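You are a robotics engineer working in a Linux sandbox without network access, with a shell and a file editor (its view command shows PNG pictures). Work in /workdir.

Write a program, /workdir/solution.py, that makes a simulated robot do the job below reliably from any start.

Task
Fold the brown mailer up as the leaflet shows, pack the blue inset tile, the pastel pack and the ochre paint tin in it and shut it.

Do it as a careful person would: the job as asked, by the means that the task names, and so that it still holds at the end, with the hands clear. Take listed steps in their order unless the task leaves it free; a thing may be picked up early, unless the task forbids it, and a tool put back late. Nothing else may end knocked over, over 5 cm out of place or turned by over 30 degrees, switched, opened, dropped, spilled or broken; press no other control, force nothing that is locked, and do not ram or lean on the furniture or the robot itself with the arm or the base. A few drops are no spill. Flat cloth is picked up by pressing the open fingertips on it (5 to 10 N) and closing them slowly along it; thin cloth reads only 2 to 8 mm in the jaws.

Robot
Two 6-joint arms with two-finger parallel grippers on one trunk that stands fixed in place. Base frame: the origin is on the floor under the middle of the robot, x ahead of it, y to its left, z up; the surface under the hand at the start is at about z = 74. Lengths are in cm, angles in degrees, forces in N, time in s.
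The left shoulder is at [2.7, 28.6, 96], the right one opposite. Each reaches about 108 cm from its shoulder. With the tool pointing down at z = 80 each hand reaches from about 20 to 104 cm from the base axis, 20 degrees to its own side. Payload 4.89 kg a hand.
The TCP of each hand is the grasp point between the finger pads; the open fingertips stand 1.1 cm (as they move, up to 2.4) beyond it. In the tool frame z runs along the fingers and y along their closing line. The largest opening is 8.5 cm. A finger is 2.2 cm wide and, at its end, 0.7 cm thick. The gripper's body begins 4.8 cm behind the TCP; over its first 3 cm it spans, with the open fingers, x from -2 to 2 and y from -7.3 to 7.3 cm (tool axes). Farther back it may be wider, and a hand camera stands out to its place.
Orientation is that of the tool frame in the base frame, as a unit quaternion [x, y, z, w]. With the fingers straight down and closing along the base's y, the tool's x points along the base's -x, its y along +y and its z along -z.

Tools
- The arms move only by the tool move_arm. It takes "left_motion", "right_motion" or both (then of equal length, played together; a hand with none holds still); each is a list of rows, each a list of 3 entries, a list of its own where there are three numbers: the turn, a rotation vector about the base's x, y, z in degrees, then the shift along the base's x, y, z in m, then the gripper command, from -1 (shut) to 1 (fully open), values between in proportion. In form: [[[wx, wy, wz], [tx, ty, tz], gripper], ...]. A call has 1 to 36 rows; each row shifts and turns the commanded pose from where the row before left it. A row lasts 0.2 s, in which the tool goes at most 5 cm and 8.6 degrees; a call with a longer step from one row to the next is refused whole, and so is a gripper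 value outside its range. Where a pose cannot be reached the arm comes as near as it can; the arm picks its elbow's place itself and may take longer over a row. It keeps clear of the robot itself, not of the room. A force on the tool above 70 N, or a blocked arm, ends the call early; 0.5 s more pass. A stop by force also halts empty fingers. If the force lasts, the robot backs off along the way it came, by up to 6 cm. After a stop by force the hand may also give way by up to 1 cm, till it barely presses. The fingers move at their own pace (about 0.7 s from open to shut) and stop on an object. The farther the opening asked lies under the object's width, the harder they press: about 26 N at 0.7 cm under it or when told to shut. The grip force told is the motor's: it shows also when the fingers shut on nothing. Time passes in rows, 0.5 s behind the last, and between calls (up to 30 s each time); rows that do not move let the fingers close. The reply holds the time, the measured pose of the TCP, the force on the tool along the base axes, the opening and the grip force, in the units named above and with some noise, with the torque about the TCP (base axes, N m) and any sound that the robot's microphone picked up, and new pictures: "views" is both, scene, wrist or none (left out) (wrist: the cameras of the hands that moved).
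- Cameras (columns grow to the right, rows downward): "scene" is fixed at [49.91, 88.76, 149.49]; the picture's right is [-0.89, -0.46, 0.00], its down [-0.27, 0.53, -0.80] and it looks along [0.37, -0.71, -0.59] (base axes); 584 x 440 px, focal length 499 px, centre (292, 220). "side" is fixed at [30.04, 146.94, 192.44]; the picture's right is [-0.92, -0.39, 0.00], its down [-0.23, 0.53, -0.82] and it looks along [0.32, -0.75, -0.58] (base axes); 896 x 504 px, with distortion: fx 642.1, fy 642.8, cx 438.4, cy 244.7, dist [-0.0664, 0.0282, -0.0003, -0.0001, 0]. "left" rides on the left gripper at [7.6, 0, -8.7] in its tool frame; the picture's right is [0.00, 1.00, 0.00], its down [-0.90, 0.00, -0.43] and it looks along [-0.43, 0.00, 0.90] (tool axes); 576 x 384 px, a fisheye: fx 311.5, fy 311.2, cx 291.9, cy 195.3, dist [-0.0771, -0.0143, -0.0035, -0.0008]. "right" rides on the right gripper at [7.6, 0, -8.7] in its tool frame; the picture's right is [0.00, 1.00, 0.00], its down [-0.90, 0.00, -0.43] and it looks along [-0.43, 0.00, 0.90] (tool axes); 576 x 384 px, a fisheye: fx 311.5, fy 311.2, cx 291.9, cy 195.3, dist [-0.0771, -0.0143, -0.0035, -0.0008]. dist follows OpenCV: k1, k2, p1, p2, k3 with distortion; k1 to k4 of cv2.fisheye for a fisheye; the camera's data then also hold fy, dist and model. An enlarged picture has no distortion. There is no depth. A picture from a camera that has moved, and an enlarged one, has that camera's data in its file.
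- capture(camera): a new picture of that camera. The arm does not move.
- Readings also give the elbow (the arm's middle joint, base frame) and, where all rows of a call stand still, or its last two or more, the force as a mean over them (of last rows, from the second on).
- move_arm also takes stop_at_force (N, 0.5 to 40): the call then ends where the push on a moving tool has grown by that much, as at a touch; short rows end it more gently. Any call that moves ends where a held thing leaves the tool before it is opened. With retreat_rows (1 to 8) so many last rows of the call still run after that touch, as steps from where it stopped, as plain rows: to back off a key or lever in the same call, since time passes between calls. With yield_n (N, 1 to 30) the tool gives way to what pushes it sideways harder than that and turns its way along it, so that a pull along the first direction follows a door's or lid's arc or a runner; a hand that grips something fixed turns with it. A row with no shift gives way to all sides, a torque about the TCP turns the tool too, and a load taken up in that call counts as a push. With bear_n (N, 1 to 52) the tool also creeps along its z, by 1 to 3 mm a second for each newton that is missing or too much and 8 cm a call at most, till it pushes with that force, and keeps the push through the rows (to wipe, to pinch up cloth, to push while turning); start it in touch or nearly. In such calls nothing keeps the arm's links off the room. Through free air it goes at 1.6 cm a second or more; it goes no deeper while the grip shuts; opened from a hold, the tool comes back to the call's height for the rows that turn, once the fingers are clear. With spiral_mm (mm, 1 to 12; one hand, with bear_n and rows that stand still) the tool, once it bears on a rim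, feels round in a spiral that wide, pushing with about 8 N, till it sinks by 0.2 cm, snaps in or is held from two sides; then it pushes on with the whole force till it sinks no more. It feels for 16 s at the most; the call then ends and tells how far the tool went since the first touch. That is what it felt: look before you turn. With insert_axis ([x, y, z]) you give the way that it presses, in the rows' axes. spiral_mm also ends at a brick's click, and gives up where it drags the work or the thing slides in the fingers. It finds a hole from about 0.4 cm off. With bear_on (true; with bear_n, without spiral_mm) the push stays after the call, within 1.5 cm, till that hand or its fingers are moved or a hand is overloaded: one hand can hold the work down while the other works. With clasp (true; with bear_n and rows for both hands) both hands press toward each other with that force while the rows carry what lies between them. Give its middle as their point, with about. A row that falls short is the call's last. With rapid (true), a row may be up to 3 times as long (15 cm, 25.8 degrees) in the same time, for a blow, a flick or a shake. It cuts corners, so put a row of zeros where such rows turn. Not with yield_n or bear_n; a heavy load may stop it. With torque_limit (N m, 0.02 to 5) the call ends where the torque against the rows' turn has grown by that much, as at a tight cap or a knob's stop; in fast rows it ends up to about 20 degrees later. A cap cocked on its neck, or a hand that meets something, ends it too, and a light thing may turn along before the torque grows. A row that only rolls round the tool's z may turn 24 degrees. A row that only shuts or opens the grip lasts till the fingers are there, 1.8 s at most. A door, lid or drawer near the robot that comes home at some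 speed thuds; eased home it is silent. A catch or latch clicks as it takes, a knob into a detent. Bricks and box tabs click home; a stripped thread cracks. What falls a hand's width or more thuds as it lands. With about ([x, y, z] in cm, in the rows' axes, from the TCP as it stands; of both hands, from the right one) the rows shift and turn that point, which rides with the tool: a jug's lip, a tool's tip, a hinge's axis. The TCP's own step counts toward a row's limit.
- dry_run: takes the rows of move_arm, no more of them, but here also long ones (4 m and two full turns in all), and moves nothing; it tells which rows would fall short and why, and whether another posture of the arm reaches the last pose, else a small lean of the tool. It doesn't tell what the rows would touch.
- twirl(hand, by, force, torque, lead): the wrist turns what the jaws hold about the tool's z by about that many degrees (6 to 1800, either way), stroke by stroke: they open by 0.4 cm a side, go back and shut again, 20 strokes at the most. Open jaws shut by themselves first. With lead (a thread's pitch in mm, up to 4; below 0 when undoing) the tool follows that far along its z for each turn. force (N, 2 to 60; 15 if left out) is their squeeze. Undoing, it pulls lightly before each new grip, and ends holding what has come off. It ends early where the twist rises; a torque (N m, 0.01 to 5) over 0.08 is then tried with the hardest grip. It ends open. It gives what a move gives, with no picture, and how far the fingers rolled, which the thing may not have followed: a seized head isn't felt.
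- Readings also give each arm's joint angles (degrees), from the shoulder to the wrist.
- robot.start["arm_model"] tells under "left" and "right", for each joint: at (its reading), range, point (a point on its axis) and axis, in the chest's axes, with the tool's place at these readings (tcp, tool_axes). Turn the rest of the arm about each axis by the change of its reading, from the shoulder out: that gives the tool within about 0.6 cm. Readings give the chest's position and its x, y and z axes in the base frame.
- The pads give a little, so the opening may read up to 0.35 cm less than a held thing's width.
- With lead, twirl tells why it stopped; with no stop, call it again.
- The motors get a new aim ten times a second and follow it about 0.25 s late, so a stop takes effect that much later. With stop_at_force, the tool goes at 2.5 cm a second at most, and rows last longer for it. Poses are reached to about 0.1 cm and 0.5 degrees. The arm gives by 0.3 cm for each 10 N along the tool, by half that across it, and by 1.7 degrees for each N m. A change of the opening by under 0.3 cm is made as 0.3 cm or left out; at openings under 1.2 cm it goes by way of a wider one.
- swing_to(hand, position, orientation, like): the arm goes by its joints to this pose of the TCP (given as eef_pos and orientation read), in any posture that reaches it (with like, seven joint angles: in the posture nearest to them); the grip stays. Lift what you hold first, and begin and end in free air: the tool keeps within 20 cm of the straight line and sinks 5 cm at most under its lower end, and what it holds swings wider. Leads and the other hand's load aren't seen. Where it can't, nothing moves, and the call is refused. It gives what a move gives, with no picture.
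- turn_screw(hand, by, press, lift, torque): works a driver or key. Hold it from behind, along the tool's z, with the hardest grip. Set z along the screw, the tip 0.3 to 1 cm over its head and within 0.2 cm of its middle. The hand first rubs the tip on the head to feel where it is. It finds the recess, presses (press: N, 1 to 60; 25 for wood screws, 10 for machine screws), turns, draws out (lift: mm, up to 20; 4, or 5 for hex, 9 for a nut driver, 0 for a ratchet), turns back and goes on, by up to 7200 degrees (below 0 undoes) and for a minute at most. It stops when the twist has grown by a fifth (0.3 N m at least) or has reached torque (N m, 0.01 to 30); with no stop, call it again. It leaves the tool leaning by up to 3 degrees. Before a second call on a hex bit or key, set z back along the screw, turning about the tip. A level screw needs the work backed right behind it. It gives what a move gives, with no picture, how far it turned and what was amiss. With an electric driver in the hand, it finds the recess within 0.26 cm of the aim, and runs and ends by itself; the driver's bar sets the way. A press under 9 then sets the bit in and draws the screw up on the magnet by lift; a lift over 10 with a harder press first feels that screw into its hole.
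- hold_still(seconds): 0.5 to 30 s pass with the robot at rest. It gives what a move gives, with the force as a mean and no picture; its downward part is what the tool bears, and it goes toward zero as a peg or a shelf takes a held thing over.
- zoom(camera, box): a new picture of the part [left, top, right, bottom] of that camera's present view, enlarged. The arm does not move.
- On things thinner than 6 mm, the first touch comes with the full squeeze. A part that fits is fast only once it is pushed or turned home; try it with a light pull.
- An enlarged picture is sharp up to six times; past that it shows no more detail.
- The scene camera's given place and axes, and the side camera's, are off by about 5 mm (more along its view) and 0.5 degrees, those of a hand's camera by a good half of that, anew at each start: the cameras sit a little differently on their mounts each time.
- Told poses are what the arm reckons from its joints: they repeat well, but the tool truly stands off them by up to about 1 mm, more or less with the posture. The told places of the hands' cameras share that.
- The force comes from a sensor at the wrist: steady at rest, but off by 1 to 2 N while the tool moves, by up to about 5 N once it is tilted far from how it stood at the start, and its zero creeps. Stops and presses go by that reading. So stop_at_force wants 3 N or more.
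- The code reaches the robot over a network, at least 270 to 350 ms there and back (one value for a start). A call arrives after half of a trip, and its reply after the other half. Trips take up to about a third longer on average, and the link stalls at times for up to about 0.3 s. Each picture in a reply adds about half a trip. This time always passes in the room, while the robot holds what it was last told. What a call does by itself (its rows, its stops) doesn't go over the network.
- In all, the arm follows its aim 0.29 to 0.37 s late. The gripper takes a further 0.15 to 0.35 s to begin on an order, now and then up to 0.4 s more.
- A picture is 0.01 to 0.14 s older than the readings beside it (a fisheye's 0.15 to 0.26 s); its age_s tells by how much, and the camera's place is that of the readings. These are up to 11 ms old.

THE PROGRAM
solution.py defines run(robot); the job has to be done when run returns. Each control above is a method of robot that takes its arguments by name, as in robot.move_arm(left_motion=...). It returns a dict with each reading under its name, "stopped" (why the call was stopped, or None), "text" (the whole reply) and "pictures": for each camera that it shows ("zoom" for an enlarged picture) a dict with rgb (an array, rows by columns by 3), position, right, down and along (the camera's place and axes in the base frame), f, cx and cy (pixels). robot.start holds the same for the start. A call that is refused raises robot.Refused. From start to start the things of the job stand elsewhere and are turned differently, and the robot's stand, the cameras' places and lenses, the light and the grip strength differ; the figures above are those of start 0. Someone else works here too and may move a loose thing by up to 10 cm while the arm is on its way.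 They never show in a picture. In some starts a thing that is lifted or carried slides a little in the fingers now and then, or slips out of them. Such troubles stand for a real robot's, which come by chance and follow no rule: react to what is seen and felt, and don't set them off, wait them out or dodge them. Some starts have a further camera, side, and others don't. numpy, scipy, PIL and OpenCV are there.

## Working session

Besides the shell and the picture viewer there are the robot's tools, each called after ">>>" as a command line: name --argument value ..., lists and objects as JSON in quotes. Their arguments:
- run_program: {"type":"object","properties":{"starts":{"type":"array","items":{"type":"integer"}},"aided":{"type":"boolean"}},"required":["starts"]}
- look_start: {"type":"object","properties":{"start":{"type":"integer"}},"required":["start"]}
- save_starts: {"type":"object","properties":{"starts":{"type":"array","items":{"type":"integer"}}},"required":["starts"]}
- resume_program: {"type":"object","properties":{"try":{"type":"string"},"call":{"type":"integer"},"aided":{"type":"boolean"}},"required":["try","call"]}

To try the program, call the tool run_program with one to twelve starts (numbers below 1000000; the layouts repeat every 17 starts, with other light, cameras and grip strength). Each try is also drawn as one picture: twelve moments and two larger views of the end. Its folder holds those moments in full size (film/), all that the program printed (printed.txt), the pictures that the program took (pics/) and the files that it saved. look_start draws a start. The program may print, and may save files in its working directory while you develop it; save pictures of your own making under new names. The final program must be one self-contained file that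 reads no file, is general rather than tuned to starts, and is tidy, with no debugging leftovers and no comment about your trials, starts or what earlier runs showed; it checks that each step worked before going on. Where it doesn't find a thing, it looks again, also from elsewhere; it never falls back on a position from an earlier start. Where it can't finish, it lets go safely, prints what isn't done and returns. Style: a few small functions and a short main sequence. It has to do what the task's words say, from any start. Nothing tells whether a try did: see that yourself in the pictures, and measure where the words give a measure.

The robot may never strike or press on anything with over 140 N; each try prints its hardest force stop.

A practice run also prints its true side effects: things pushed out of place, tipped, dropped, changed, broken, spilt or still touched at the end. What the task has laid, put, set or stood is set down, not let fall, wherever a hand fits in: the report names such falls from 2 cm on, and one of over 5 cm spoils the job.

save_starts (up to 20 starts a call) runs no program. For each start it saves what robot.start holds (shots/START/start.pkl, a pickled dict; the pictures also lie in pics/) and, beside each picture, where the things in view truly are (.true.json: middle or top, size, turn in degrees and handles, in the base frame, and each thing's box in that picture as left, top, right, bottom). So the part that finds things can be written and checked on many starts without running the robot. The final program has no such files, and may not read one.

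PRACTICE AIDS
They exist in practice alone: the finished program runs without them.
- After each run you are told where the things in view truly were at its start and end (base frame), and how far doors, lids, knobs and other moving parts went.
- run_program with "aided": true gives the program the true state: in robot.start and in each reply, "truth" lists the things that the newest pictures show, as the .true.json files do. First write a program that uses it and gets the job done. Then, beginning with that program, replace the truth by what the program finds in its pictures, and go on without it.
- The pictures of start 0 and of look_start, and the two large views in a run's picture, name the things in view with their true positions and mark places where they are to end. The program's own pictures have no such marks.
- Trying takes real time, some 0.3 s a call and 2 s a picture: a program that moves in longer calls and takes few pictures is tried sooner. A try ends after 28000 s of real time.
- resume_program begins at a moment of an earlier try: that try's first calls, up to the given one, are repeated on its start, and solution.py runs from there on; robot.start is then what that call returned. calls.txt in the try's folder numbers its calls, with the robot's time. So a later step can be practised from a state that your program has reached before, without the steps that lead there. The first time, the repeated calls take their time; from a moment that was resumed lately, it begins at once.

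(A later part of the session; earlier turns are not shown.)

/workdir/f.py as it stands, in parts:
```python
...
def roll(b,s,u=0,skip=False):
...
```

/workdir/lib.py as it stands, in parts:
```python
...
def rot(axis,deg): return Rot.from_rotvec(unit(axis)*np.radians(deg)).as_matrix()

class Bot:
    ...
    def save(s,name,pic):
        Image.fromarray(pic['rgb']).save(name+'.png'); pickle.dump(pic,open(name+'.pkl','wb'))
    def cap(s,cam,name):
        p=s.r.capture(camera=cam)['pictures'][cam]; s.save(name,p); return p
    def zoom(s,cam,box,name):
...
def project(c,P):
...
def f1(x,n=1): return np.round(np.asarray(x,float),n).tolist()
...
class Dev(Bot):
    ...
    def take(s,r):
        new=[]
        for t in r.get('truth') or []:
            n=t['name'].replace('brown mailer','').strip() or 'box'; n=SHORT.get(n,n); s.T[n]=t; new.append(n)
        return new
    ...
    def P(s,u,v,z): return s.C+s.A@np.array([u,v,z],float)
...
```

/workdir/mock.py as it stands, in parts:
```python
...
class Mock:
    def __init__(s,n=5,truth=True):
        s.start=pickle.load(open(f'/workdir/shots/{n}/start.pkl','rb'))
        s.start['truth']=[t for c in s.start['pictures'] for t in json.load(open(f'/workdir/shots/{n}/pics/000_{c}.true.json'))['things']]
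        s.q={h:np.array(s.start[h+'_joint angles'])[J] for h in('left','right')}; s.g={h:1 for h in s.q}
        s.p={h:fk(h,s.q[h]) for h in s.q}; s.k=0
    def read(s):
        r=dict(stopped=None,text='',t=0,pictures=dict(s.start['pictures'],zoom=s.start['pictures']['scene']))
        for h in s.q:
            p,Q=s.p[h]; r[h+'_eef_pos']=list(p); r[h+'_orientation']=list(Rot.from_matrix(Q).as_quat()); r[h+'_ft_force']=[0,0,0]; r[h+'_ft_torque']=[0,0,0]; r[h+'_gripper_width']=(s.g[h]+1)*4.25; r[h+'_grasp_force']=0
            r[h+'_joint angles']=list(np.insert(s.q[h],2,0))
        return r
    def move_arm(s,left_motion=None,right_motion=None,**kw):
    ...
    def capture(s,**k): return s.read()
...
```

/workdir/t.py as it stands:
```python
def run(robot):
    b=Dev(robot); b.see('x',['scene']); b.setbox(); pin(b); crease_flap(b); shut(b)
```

```bash
cd /workdir && python3 - <<'E'
import json,pickle,numpy as np,cv2,glob
from lib import *
for n in (0,3,10):
    T={t['name']:t for c in ('scene','side','left','right') for t in json.load(open(f'shots/{n}/pics/000_{c}.true.json'))['things']}
    print(n,{k.replace('brown mailer','').strip():t.get('size') for k,t in T.items()})
print(sorted(glob.glob('runs/00[0-3]*/*.pkl'))[:40])
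ims=[]
for n in (1,6,9,13):
    s=pickle.load(open(f'shots/{n}/start.pkl','rb'))
    ims.append(np.hstack([cv2.resize(s['pictures'][c]['rgb'],(480,320),interpolation=cv2.INTER_AREA) for c in('right','left','scene')]))
Image.fromarray(np.vstack(ims)).save('v/a.png')
E
```

```text
0 {'': [20.6, 12.8, 0.3], 'blue inset tile': [5.0, 5.0, 1.6], 'inside': [16.2, 10.1], 'pastel pack': [8.0, 4.2, 1.7], 'ochre paint tin': [4.8, 4.8, 1.7], 'right inner wall': None, 'right wall top': None, 'right outer wall': None, 'right back ear': None, 'right front ear': None, 'left front ear': None, 'right lid wing': None, 'front wall': None, 'left outer wall': None, 'left wall top': None, 'left inner wall': None}
3 {'': [20.6, 12.8, 0.3], 'blue inset tile': [5.0, 5.0, 1.6], 'inside': [16.2, 10.1], 'pastel pack': [8.0, 4.2, 1.7], 'ochre paint tin': [4.8, 4.8, 1.7], 'left inner wall': None, 'left wall top': None, 'left front ear': None, 'left outer wall': None, 'right inner wall': None, 'right front ear': None, 'right wall top': None, 'left back ear': None, 'right outer wall': None, 'front wall': None, 'right back ear': None}
10 {'': [20.6, 12.8, 0.3], 'blue inset tile': [5.0, 5.0, 1.6], 'inside': [16.2, 10.1], 'pastel pack': [8.0, 4.2, 1.7], 'ochre paint tin': [4.8, 4.8, 1.7], 'left inner wall': None, 'left front ear': None, 'left wall top': None, 'left outer wall': None, 'right inner wall': None, 'left back ear': None, 'right wall top': None, 'right front ear': None, 'front wall': None, 'right outer wall': None, 'right back ear': None}
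['runs/003_start5/leaf.pkl', 'runs/003_start5/lid.pkl', 'runs/003_start5/lid0.pkl', 'runs/003_start5/top.pkl', 'runs/003_start5/top0.pkl', 'runs/003_start5/top1.pkl', 'runs/003_start5/top2.pkl', 'runs/003_start5/top3.pkl', 'runs/003_start5/top4.pkl']
```

View /workdir/v/a.png

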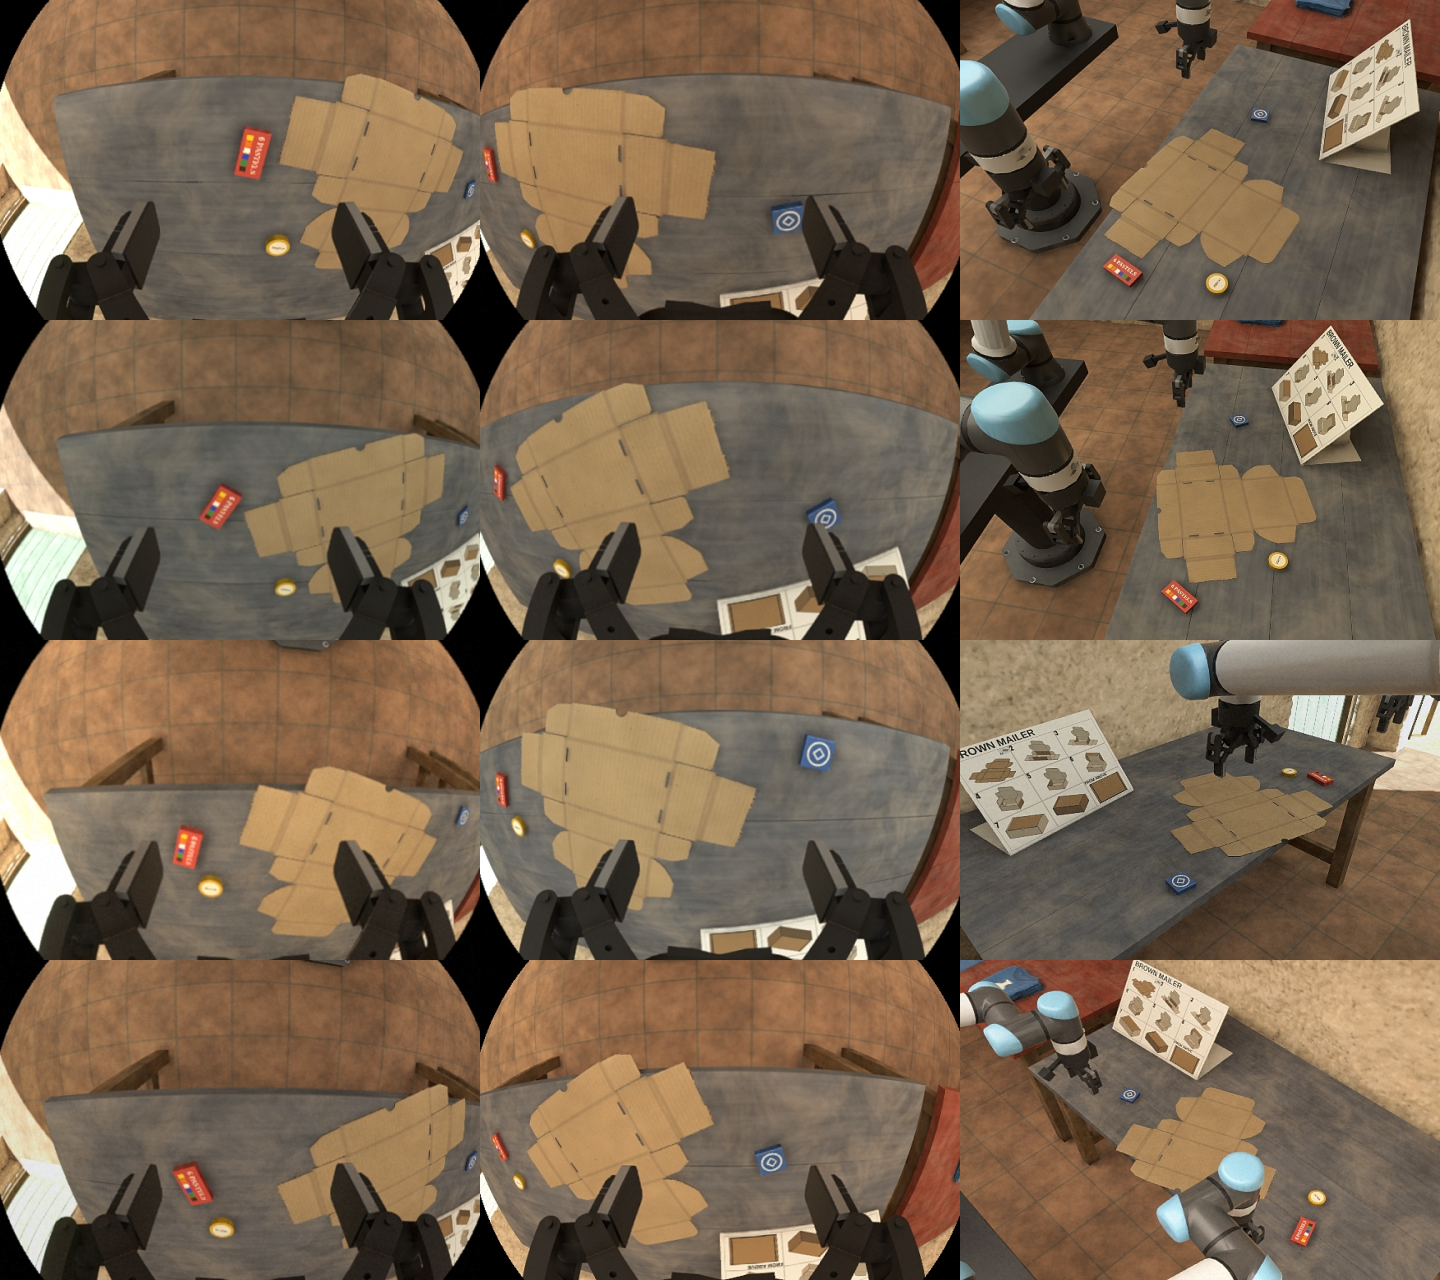

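```bash
cd /workdir && python3 - <<'E'
import json,pickle,numpy as np,cv2,glob
from lib import *
for f in sorted(glob.glob('runs/003_start5/top*.pkl')):
    c=pickle.load(open(f,'rb')); print(f,c['rgb'].shape,f1(c['position']),f1(c['along'],2),c['f'],c.get('model'))
T={t['name']:t for t in json.load(open('shots/5/pics/000_scene.true.json'))['things']}['brown mailer']; print(T)
S=24; us=np.arange(-15,33,1/S); vs=np.arange(-25,25,1/S)
A=rot([0,0,1],T['yaw']+90)
L=np.stack(np.broadcast_arrays(us[::-1,None],vs[None,::-1],0.3),-1); P=L@A.T+[*T['centre'][:2],74]
out=np.zeros(P.shape,np.uint8)
for f in ['top','top0','top1','top2','top3','top4','lid']:
    c=pickle.load(open(f'runs/003_start5/{f}.pkl','rb')); q=project(c,P).astype(np.float32)
    im=cv2.remap(c['rgb'],q[...,0]-.5,q[...,1]-.5,cv2.INTER_LINEAR); m=cv2.erode((im.astype(int).sum(-1)>0).astype(np.uint8),np.ones((7,7)))>0
    if f!='top': m&=cv2.blur(im.mean(-1),(25,25))>45
    out[m]=im[m]
for u in range(-14,33,2):
    for v in range(-24,25,2): cv2.circle(out,(int((25-v)*S),int((33-u)*S)),1 if u%10 or v%10 else 3,(0,255,0),-1)
Image.fromarray(out).save('v/a.png')
E
```

```text
runs/003_start5/top.pkl (384, 576, 3) [70.6, -6.6, 114.0] [0.09, 0.0, -1.0] 311.5 fisheye
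runs/003_start5/top0.pkl (576, 576, 3) [70.6, -6.6, 114.1] [0.09, 0.0, -1.0] 270.0 None
runs/003_start5/top1.pkl (576, 576, 3) [70.6, -6.6, 114.1] [0.09, 0.0, -1.0] 266.7 None
runs/003_start5/top2.pkl (576, 576, 3) [70.6, -6.6, 114.1] [0.09, 0.0, -1.0] 266.1 None
runs/003_start5/top3.pkl (576, 576, 3) [70.6, -6.6, 114.1] [0.09, 0.0, -1.0] 266.3 None
runs/003_start5/top4.pkl (576, 576, 3) [70.6, -6.6, 114.1] [0.09, 0.0, -1.0] 536.9 None
{'name': 'brown mailer', 'centre': [74.0, -2.3, 74.1], 'size': [20.6, 12.8, 0.3], 'yaw': -93.0, 'tilt': 0, 'foot_top_z': [74.0, 74.3], 'box': [353, 193, 436, 271]}
```

View /workdir/v/a.png

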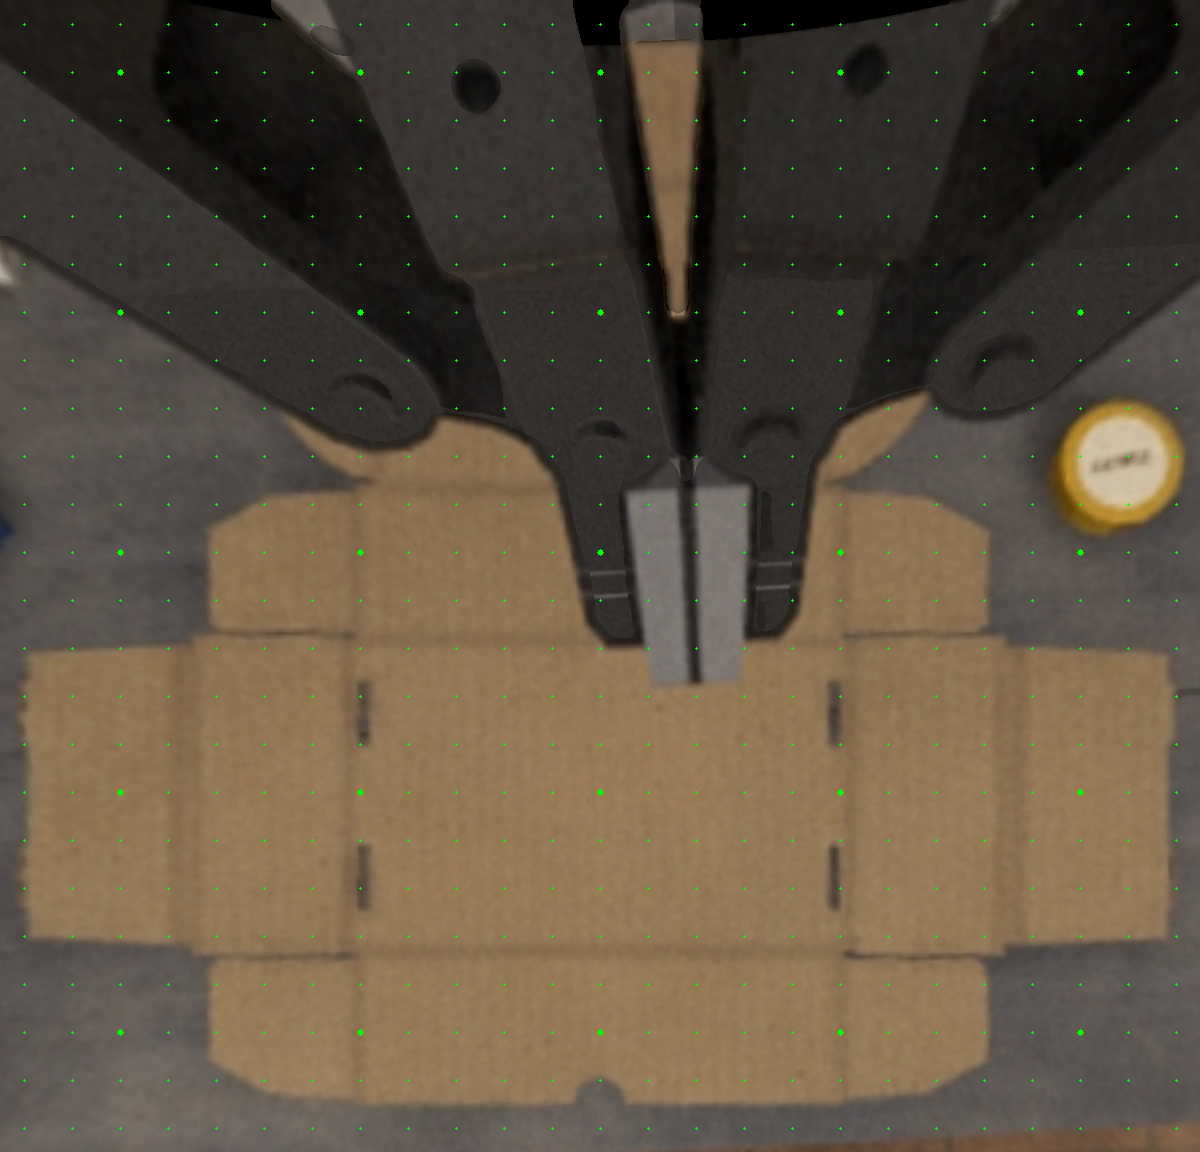

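```bash
cd /workdir && mkdir -p old && cp f.py lib.py t.py old/ && cat > p1.py <<'E'
"""Fold the brown mailer, pack the tile, the pastels and the paint tin in it, and shut it.

Lengths are in cm and angles in degrees. A pose on the table is (x, y, heading). The mailer's
own frame lies under the middle of its floor: u runs toward the lid, v to the left, z up.
"""
from collections import namedtuple

import cv2
import numpy as np
from scipy.spatial import ConvexHull
from scipy.spatial.transform import Rotation

LEFT, RIGHT = 1, -1
HANDS = {LEFT: "left", RIGHT: "right"}
X, Y, Z = np.eye(3)
BASE = np.zeros(3)
TABLE = 74.0
OPEN = 8.5
TILE, PACK, TIN = "blue inset tile", "pastel pack", "ochre paint tin"


class Unfinished(Exception):
    """A step did not work."""


def require(condition, complaint):
    if not condition:
        raise Unfinished(complaint)


# ---------------------------------------------------------------- geometry

def sin(degrees):
    return np.sin(np.radians(degrees))


def cos(degrees):
    return np.cos(np.radians(degrees))


def turn(axis, degrees):
    return Rotation.from_rotvec(np.multiply(axis, degrees), degrees=True).as_matrix()


def span(start, end, step=8):
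    return np.linspace(start, end, int(np.ceil(abs(end - start) / step)) + 1)


def to_base(pose, points):
    return np.asarray(points) @ turn(Z, pose[2]).T + [pose[0], pose[1], TABLE]


def to_local(pose, points):
    return (np.asarray(points) - [pose[0], pose[1], TABLE]) @ turn(Z, pose[2])


def slant(side, forward=0, inward=0, spin=0):
    """Tool axes: the fingers point down, tipped forward and toward the other hand's side."""
    return turn(X, -side * inward) @ turn(Y, -forward) @ turn(Z, side * spin) @ np.diag([-1, 1, -1])


def tip_length(gap):
    """How far the fingertips stand beyond the TCP at this opening."""
    return np.sqrt(5.7 ** 2 - (gap / 2 - 0.6) ** 2) - 3.27


def tip_drop(axes):
    """How far the lowest corner of the shut fingertips lies under their middle."""
    return 1.1 * abs(axes[2, 0]) + 0.65 * abs(axes[2, 1])


# ---------------------------------------------------------------- the robot

Aim = namedtuple("Aim", "tcp axes gap")
View = namedtuple("View", "side rgb position axes lens")


def rotation_between(start, end):
    return Rotation.from_matrix(end.axes @ start.axes.T).as_rotvec(degrees=True)


def subdivide(start, way, step, twist):
    """The way as aims that lie one row apart."""
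    aims = []
    for end in way:
        shift, rotation = end.tcp - start.tcp, rotation_between(start, end)
        count = int(np.ceil(max(np.linalg.norm(shift) / step, np.linalg.norm(rotation) / twist, 1)))
        aims += [Aim(start.tcp + shift * k, turn(rotation, k) @ start.axes, end.gap)
                 for k in np.arange(1, count + 1) / count]
        start = end
    return aims


def as_rows(start, aims):
    return [[rotation_between(a, b).tolist(), ((b.tcp - a.tcp) / 100).tolist(), 2 * b.gap / OPEN - 1]
            for a, b in zip([start] + aims, aims)]


class Cell:
    """The robot, and what is known of the things before it."""

    def __init__(self, robot):
        self.robot, self.reply = robot, robot.start
        self.aims = {side: self.measured(side, min(self.width(side), OPEN)) for side in HANDS}
        self.mounts = {side: np.zeros(6) for side in HANDS}
        self.box = BASE
        self.places = {}
        self.clicks = 0

    def width(self, side):
        return self.reply[HANDS[side] + "_gripper_width"]

    def force(self, side):
        return np.array(self.reply[HANDS[side] + "_ft_force"])

    def measured(self, side, gap):
        axes = Rotation.from_quat(self.reply[HANDS[side] + "_orientation"]).as_matrix()
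        return Aim(np.array(self.reply[HANDS[side] + "_eef_pos"]), axes, gap)

    def at(self, u, v, z, axes, gap=0.0, frame=None):
        """The aim that has the fingertips at this point of the frame, else of the mailer."""
        frame = self.box if frame is None else frame
        axes = turn(Z, frame[2]) @ axes
        return Aim(to_base(frame, [u, v, z]) - tip_length(gap) * axes[:, 2], axes, gap)

    def shifted(self, side, by):
        return self.aims[side]._replace(tcp=self.aims[side].tcp + by)

    def call(self, plans, options):
        """Play one call's rows; return how many of them are done with."""
        rows = {HANDS[side] + "_motion": as_rows(self.aims[side], plan) for side, plan in plans.items()}
        self.reply = self.robot.move_arm(**rows, **options)
        self.clicks += self.reply["text"].count("click")
        self.aims.update({side: plan[-1] for side, plan in plans.items()})
        stopped = self.reply["stopped"] or ""
        if stopped or "bear_n" in options or "out of reach" in self.reply["text"]:
            self.aims = {side: self.measured(side, aim.gap) if stopped or side in plans else aim
                         for side, aim in self.aims.items()}
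        require("passed its limit" not in stopped, "a hand met something hard")
        return stopped

    def move_both(self, ways, step=4.0, twist=8.0, **options):
        """Move the hands through their ways, by at most step cm and twist degrees a row."""
        plans = {side: subdivide(self.aims[side], way, step, twist) for side, way in ways.items()}
        count = max(map(len, plans.values()))
        plans = {side: plan + plan[-1:] * (count - len(plan)) for side, plan in plans.items()}
        for first in range(0, count, 36):
            held = dict(self.aims)
            stopped = self.call({side: plan[first:first + 36] for side, plan in plans.items()}, options)
            if "left the tool" in stopped:
                row = min(first + int(stopped.split("row")[1].split()[0].strip(":,")), count - 1)
                rest = {side: plans[side][row:] if side in plans else [held[side]] for side in HANDS}
                return self.move_both(rest, 4.5, 8.5, **options)
            if stopped:
                return False
        return True

    def move(self, side, way, step=4.0, twist=8.0, **options):
        return self.move_both({side: way}, step, twist, **options)

    def grip(self, side, gap):
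        self.move(side, [self.aims[side]._replace(gap=gap)])
        return self.width(side)

    def wait(self, seconds):
        self.reply = self.robot.hold_still(seconds=seconds)

    def view(self, side):
        picture = self.robot.capture(camera=HANDS[side])["pictures"][HANDS[side]]
        axes = np.column_stack([picture[name] for name in ("right", "down", "along")])
        return View(side, picture["rgb"].astype(np.float32), np.array(picture["position"]), axes, picture)

    def mounted(self, view):
        """The view with its camera's place corrected for how it sits on the hand."""
        shift, rotation = self.mounts[view.side].reshape(2, 3)
        return view._replace(position=view.position + view.axes @ shift,
                             axes=view.axes @ Rotation.from_rotvec(rotation).as_matrix())


E
cat > p2.py <<'E'
# ---------------------------------------------------------------- seeing

# solids: convex parts in the thing's frame; colour: the channel that outweighs another, and by
# what share at the least and for certain; headings: those that the thing is looked for in.
Thing = namedtuple("Thing", "solids colour headings")


def prism(half_outline, height):
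    """A solid that is symmetric about the u axis."""
    return np.array([(u, side * v, z) for u, v in half_outline for side in HANDS for z in (0, height)])


def block(length, width, height):
    return prism([(-length / 2, width / 2), (length / 2, width / 2)], height)


BROWN = (0, 2, 0.15, 0.25)
SIDE_FLAPS = [block(13.2, 33.4, 0.3), prism([(-6.2, 16.7), (-5.85, 23.5), (5.85, 23.5), (6.2, 16.7)], 0.3)]
END_WALLS = [prism([(end * 6.8, 16.05), (end * 11, 16.05), (end * 12.3, 13.7), (end * 12.7, 10)], 0.3)
             for end in (-1, 1)]
LID = [prism([(12.7, 9.1), (13.5, 10.8), (15.3, 12.6), (17.9, 14.55), (22.3, 14.55), (24.3, 9.1)], 0.3),
       prism([(24, 8.7), (28.8, 8.7), (30.4, 8.1), (31, 6.5)], 0.3)]
BLANK = Thing(SIDE_FLAPS + END_WALLS + LID, BROWN, span(-60, 60, 4))
FLAPS = Thing(SIDE_FLAPS, BROWN, span(-12, 12, 3))
TRAY = Thing([block(13.2, 20.9, 6.55)], BROWN, span(-36, 36, 3))
ITEMS = {
    TIN: Thing([prism([(2.4 * cos(a), 2.4 * sin(a)) for a in span(15, 165, 30)], 1.7)], (1, 2, 0.33, 0.45), [0]),
    PACK: Thing([block(8, 4.2, 1.7)], (0, 1, 0.28, 0.40), span(-90, 80, 10)),
    TILE: Thing([block(5, 5, 1.6)], (2, 0, 0.15, 0.30), span(-40, 40, 10)),
}
CELL = 0.4
GRID = np.stack(np.meshgrid(np.arange(44, 112, CELL), np.arange(-62, 62, CELL), indexing="ij"), -1)


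def sample(view, image, points):
    """The image's values where the fisheye view shows these points; nan outside of it."""
    x, y, z = np.moveaxis((points - view.position) @ view.axes, -1, 0)
    lens, radius = view.lens, np.hypot(x, y) + 1e-9
    angle = np.arctan2(radius, z)
    scale = angle * np.polyval([*lens["dist"][::-1], 1], angle ** 2) / radius
    columns, rows = lens["f"] * scale * x + lens["cx"] - 0.5, lens["fy"] * scale * y + lens["cy"] - 0.5
    values = cv2.remap(image, columns.astype(np.float32), rows.astype(np.float32), cv2.INTER_LINEAR,
                       borderValue=np.nan)
    return np.where(angle < 1.0, values, np.nan)


def chart(views, colour, height):
    """From 0 to 1, how well the level at this height over the table shows the colour."""
    more, less, least, certain = colour
    points = np.dstack([GRID, np.full(GRID.shape[:2], TABLE + height)])
    shown = np.zeros(GRID.shape[:2], np.float32)
    for view in views:
        a, b = view.rgb[..., more], view.rgb[..., less]
        match = np.clip(((a - b) / (a + b + 20) - least) / (certain - least), 0, 1)
        shown = np.fmax(shown, sample(view, match, points))
    return shown


def stencil(thing, heading):
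    """Weights that are positive on the thing's footprint and negative around it."""
    radius = int(max(np.linalg.norm(solid, axis=1).max() for solid in thing.solids) / CELL) + 6
    inside = np.zeros((2 * radius + 1, 2 * radius + 1), np.float32)
    for solid in thing.solids:
        corners = (solid @ turn(Z, heading).T)[:, 1::-1] / CELL + radius
        cv2.fillConvexPoly(inside, cv2.convexHull(np.round(corners).astype(np.int32)), 1)
    around = cv2.dilate(inside, np.ones((9, 9))) - inside
    return inside / inside.sum() - around / around.sum()


def best_match(views, thing, near, within):
    """The rough pose in which the thing's footprint best matches the views."""
    shown = chart(views, thing.colour, thing.solids[0][:, 2].max())
    allowed = np.linalg.norm(GRID - near[:2], axis=-1) < within
    scores = np.array([cv2.filter2D(shown, -1, stencil(thing, heading)) * allowed for heading in thing.headings])
    best = np.unravel_index(scores.argmax(), scores.shape)
    return np.array([*GRID[best[1:]], thing.headings[best[0]]]), scores[best]


def outline(view, solids):
    """Points along the solids' outlines in this view, and the outward direction at each."""
    points, outward = [], []
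    for solid in solids:
        rays = solid - view.position
        rays = rays[ConvexHull(rays[:, :2] / -rays[:, 2:]).vertices]
        for a, b in zip(rays, np.roll(rays, -1, axis=0)):
            count, normal = int(np.linalg.norm(b - a) / 0.3), np.cross(b, a)
            points += [view.position + a + (b - a) * (k + 0.5) / count for k in range(count)]
            outward += [normal / np.linalg.norm(normal)] * count
    return np.array(points), np.array(outward)


def edges(view, thing, pose, reach):
    """Outline points, their outward directions, and how far out the picture's edge lies (or nan)."""
    points, outward = outline(view, [to_base(pose, solid) for solid in thing.solids])
    offsets = np.arange(-reach - 0.3, reach + 0.31, 0.03)
    tint = cv2.GaussianBlur(view.rgb[..., thing.colour[0]] - view.rgb[..., thing.colour[1]], (0, 0), 0.7)
    profiles = sample(view, tint, points[:, None] + outward[:, None] * offsets[:, None])
    drops = np.nan_to_num(profiles[:, :-12] - profiles[:, 12:])
    best = drops.argmax(axis=1)
    found = (drops.max(axis=1) > 18) & (best > 0) & (best < drops.shape[1] - 1)
    return points, outward, np.where(found, offsets[best + 6], np.nan)


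def refine(cell, views, thing, pose, calibrate=False):
    """Fit the pose, and with calibrate the cameras' mounts, to the edges in the views.

    Returns the pose and the share of the outline that lies on an edge in the best view."""
    firmness = np.array([0.01, 0.01, 0.1] + ([0.3] * 3 + [20] * 3) * 2) * 3
    size = 15 if calibrate else 3
    for reach in (1.5, 1.0, 0.6, 0.4, 0.3, 0.3):
        rows, gaps, shares = [], [], []
        for view in map(cell.mounted, views):
            points, outward, gap = edges(view, thing, pose, reach)
            lever = np.cross(points - to_base(pose, BASE), outward)[:, 2:]
            mount = -np.hstack([outward @ view.axes, np.cross(points - view.position, outward) @ view.axes])
            rows += [np.hstack([outward[:, :2], lever] + [mount * (view.side == side) for side in HANDS])]
            gaps += [gap]
            shares += [np.mean(abs(gap) < 0.2)]
        rows, gaps = np.vstack(rows), np.concatenate(gaps)
        weights = np.nan_to_num(1 / np.hypot(1, gaps / (0.3 * reach)))
        known = np.concatenate([np.zeros(3), *cell.mounts.values()])
        change = np.linalg.lstsq(np.vstack([rows * weights[:, None], np.diag(firmness)])[:, :size],
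                                 np.r_[np.nan_to_num(gaps) * weights, -firmness * known], rcond=None)[0]
        pose = pose + [change[0], change[1], np.degrees(change[2])]
        for side, correction in zip(HANDS, change[3:].reshape(-1, 6)):
            cell.mounts[side] += correction
    return pose, max(shares)


def locate(cell, views, thing, near, within, calibrate=False):
    """The thing's pose, or None if the views don't show it that close to near."""
    pose, score = best_match([cell.mounted(view) for view in views], thing, near, within)
    if score < 0.15:
        return None
    pose, share = refine(cell, views, thing, pose, calibrate)
    return pose if share > 0.2 else None


def table_edge(views):
    """The x at which the brown floor gives way to the grey table."""
    profile = chart(views, BROWN, 0)[:70, abs(GRID[0, :, 1]) < 45].mean(axis=1)
    drops = profile[:-3] - profile[3:]
    require(drops.max() > 0.2, "the table's edge is not to be seen")
    return GRID[drops.argmax(), 0, 0] + 1.5 * CELL


E
cat > tv.py <<'E'
import pickle,json,time,sys
exec(open('p1.py').read()+open('p2.py').read())
def V(p,side): return View(side,p['rgb'].astype(np.float32),np.array(p['position']),np.column_stack([p[k] for k in('right','down','along')]),p)
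def f1(x,n=1): return np.round(np.asarray(x,float),n).tolist()
class R: pass
if __name__=='__main__':
  for n in range(17):
    s=pickle.load(open(f'shots/{n}/start.pkl','rb')); r=R(); r.start=s; c=Cell(r)
    T={t['name']:t for k in s['pictures'] for t in json.load(open(f'shots/{n}/pics/000_{k}.true.json'))['things']}
    vs=[V(s['pictures'][HANDS[k]],k) for k in HANDS]; t0=time.time()
    p,sc=best_match(vs,BLANK,np.array([75,0]),25); p,sh=refine(c,vs,BLANK,p,True); t=T['brown mailer']
    o=[n,f1(p-[*t['centre'][:2],t['yaw']+90],2),f'{sc:.2f} {sh:.2f} e{table_edge(vs):.1f}']
    for k,th in ITEMS.items():
        p,sc=best_match([c.mounted(v) for v in vs],th,np.array([75,0]),55); p,sh=refine(c,vs,th,p); t=T[k]; e=p-[*t['centre'][:2],t['yaw']]; e[2]=(e[2]+45)%90-45
        o+=['|',f1(e),f'{sc:.2f} {sh:.2f}']
    print(*o,f'{time.time()-t0:.1f}s')
E
python3 tv.py
```

```text
0 [-0.04, 0.44, 0.28] 0.68 0.02 e59.0 | [-1.1, 0.2, 36.8] 0.38 0.14 | [0.7, 1.2, -19.8] 0.61 0.14 | [-1.9, -4.3, 29.0] 0.22 0.12 0.7s
1 [-0.61, -2.27, 2.74] 0.65 0.04 e58.6 | [-3.4, 3.5, 40.4] 0.51 0.14 | [-0.3, 2.3, -26.9] 0.57 0.14 | [-1.6, -1.5, 5.0] 0.31 0.15 0.6s
2 [1.06, 1.72, -2.04] 0.72 0.01 e58.6 | [-1.2, 0.0, -37.0] 0.42 0.24 | [-0.4, 1.2, -0.5] 0.55 0.29 | [-0.3, -0.4, -12.5] 0.18 0.16 0.6s
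3 [-1.26, 2.99, -0.61] 0.81 0.03 e58.2 | [-3.4, 3.6, 11.7] 0.49 0.14 | [-1.1, 1.0, -0.5] 0.59 0.28 | [-1.3, -2.5, 34.1] 0.22 0.07 0.6s
4 [-1.09, -1.66, -1.15] 0.70 0.02 e57.8 | [-3.9, 2.9, -28.2] 0.49 0.07 | [-2.4, 0.5, -1.0] 0.64 0.22 | [-3.6, -2.1, 12.2] 0.21 0.09 0.6s
5 [0.76, 2.12, 1.37] 0.86 0.02 e58.6 | [0.0, 0.9, 0.9] 0.47 0.10 | [-0.3, 0.8, 0.6] 0.56 0.27 | [-1.1, -0.1, -2.0] 0.30 0.16 0.6s
6 [-0.01, 0.87, 1.18] 0.79 0.01 e59.0 | [-2.9, 3.7, -35.6] 0.47 0.05 | [1.1, 2.3, -27.7] 0.53 0.16 | [-1.4, -1.4, -13.6] 0.37 0.15 0.6s
7 [-0.58, -0.65, -1.22] 0.73 0.01 e59.0 | [-0.9, 0.2, 22.8] 0.45 0.16 | [-0.6, 0.7, -0.2] 0.60 0.26 | [-1.4, -0.7, 3.2] 0.15 0.12 0.6s
8 [0.2, -0.17, -6.19] 0.72 0.02 e58.2 | [-3.6, 4.0, -3.3] 0.29 0.17 | [-2.0, 0.6, 0.3] 0.46 0.25 | [-1.5, 0.3, -8.5] 0.34 0.15 0.6s
9 [-0.77, -0.8, -0.52] 0.65 0.01 e58.2 | [-1.1, 0.6, 12.6] 0.44 0.10 | [-1.7, 1.5, -1.0] 0.55 0.23 | [-0.9, -0.7, -11.5] 0.43 0.20 0.6s
10 [-0.29, 0.79, 2.75] 0.66 0.01 e58.6 | [-2.8, 4.0, 17.8] 0.41 0.14 | [1.3, 3.9, -0.0] 0.52 0.31 | [-0.6, -0.7, 4.0] 0.19 0.24 0.6s
11 [-1.13, 1.19, -3.16] 0.78 0.04 e58.6 | [-1.0, 0.3, -30.0] 0.46 0.24 | [-1.3, 0.4, 1.1] 0.55 0.25 | [-2.3, -0.0, 1.0] 0.28 0.08 0.6s
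12 [-0.86, 1.12, 0.81] 0.69 0.02 e58.6 | [-0.7, -0.4, 34.1] 0.46 0.02 | [-1.2, 1.7, -1.3] 0.52 0.22 | [-1.1, -1.2, -10.7] 0.33 0.19 0.6s
13 [0.41, 1.01, 2.05] 0.65 0.02 e58.6 | [-0.8, 0.6, -3.4] 0.44 0.12 | [1.4, 1.2, 1.3] 0.57 0.22 | [-0.8, -1.2, 6.0] 0.28 0.19 0.6s
14 [-0.13, -3.03, -3.36] 0.73 0.02 e59.0 | [-0.6, -0.4, -14.7] 0.50 0.03 | [-0.2, 0.2, -0.4] 0.59 0.25 | [-1.4, -3.4, 22.0] 0.05 0.00 0.6s
15 [-0.23, 0.67, 1.83] 0.83 0.01 e58.6 | [-1.0, 4.4, -9.3] 0.32 0.14 | [-0.9, 0.4, 0.6] 0.51 0.27 | [-1.2, 0.6, -8.1] 0.24 0.22 0.6s
16 [-0.7, 2.99, 2.61] 0.78 0.02 e57.8 | [-2.9, 0.3, -25.0] 0.44 0.00 | [-1.8, 0.2, -0.0] 0.53 0.24 | [-1.9, -3.1, -23.4] 0.40 0.09 0.6s
```

```bash
cd /workdir && sed -i 's/np.cross(b, a)/np.cross(a, b)/' p2.py && python3 tv.py
```

```text
0 [-0.03, -0.16, 0.15] 0.68 0.27 e59.0 | [-0.1, -0.3, -20.9] 0.40 0.98 | [-0.7, 1.2, 1.1] 0.60 0.47 | [-0.0, -0.3, -1.4] 0.26 0.58 0.6s
1 [-0.14, -0.17, 0.21] 0.65 0.28 e58.6 | [-1.1, 1.1, -16.7] 0.47 0.14 | [0.2, 1.4, -0.4] 0.60 0.39 | [-0.0, -0.2, -0.4] 0.26 0.77 0.6s
2 [0.17, -0.04, -0.1] 0.72 0.30 e58.6 | [0.2, -0.2, -40.2] 0.40 0.93 | [0.1, -0.2, 0.2] 0.50 0.92 | [0.2, -0.5, -0.4] 0.18 0.28 0.6s
3 [-0.13, -0.08, 0.46] 0.81 0.29 e58.2 | [0.0, -0.2, 7.8] 0.45 0.93 | [-0.1, 1.7, -0.8] 0.61 0.40 | [-0.1, 0.2, -1.0] 0.22 0.68 0.6s
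4 [-0.04, 0.0, -0.43] 0.70 0.29 e57.8 | [-0.1, -0.1, -4.0] 0.50 0.31 | [-0.2, 1.5, 0.0] 0.62 0.39 | [-0.2, 0.1, 1.4] 0.22 0.65 0.6s
5 [0.08, -0.15, -0.28] 0.86 0.31 e58.6 | [0.2, -0.3, -2.0] 0.43 0.95 | [0.0, -0.2, 0.3] 0.55 0.95 | [0.3, -0.1, -1.7] 0.32 0.84 0.7s
6 [0.29, -0.21, -0.36] 0.79 0.31 e59.0 | [0.6, -0.3, 25.5] 0.43 0.88 | [0.3, -0.2, 0.3] 0.48 0.98 | [-0.7, -0.6, -0.0] 0.37 0.39 0.5s
7 [0.19, -0.15, -0.23] 0.73 0.30 e59.0 | [0.5, -0.2, 35.8] 0.46 1.00 | [0.3, 1.4, -0.1] 0.60 0.39 | [0.2, 0.1, 0.1] 0.15 0.58 0.5s
8 [-0.16, 0.11, -0.02] 0.72 0.23 e58.2 | [-1.6, 3.8, -38.0] 0.34 0.09 | [-0.2, -0.0, 0.2] 0.45 1.00 | [-0.1, 0.2, -1.3] 0.39 0.91 0.5s
9 [-0.08, 0.09, -0.16] 0.65 0.27 e58.2 | [0.1, -0.2, -4.7] 0.41 0.91 | [-0.0, 0.0, 0.9] 0.56 0.69 | [-0.0, 0.2, -2.8] 0.41 0.68 0.6s
10 [0.17, -0.05, 0.13] 0.66 0.26 e58.6 | [0.3, -0.1, 9.9] 0.47 0.97 | [0.2, -0.0, 0.1] 0.60 0.99 | [0.2, 0.1, 2.4] 0.21 0.84 0.6s
11 [-0.19, 0.09, 0.04] 0.78 0.31 e58.6 | [0.0, -0.0, -33.1] 0.38 0.97 | [-0.1, -0.0, 0.2] 0.53 0.99 | [-0.2, 0.4, 1.8] 0.27 0.66 0.6s
12 [0.14, 0.21, 0.33] 0.69 0.28 e58.6 | [-3.3, 0.4, 1.1] 0.44 0.17 | [0.4, 0.2, 1.5] 0.53 0.65 | [0.0, 0.4, 0.0] 0.33 0.80 0.5s
13 [0.3, -0.02, 0.16] 0.65 0.28 e58.6 | [0.7, -0.2, 15.5] 0.48 0.97 | [0.5, -0.2, -0.2] 0.61 0.89 | [0.2, 0.2, 0.2] 0.28 0.95 0.5s
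14 [0.35, -0.47, -0.29] 0.73 0.28 e59.0 | [-0.3, -0.4, 20.5] 0.50 0.12 | [0.5, -0.4, 4.1] 0.57 0.48 | [-0.2, -3.7, 20.8] 0.05 0.01 0.5s
15 [-0.13, 0.14, 0.42] 0.83 0.30 e58.6 | [-0.1, 0.8, -8.4] 0.30 0.22 | [0.0, 0.1, 4.5] 0.52 0.46 | [-0.1, 0.3, -1.2] 0.25 0.89 0.5s
16 [0.04, 0.33, 0.05] 0.78 0.27 e57.8 | [0.4, 0.3, 12.4] 0.38 0.93 | [0.2, 0.1, -0.7] 0.56 0.98 | [-0.1, 0.6, 0.6] 0.37 0.85 0.5s
```

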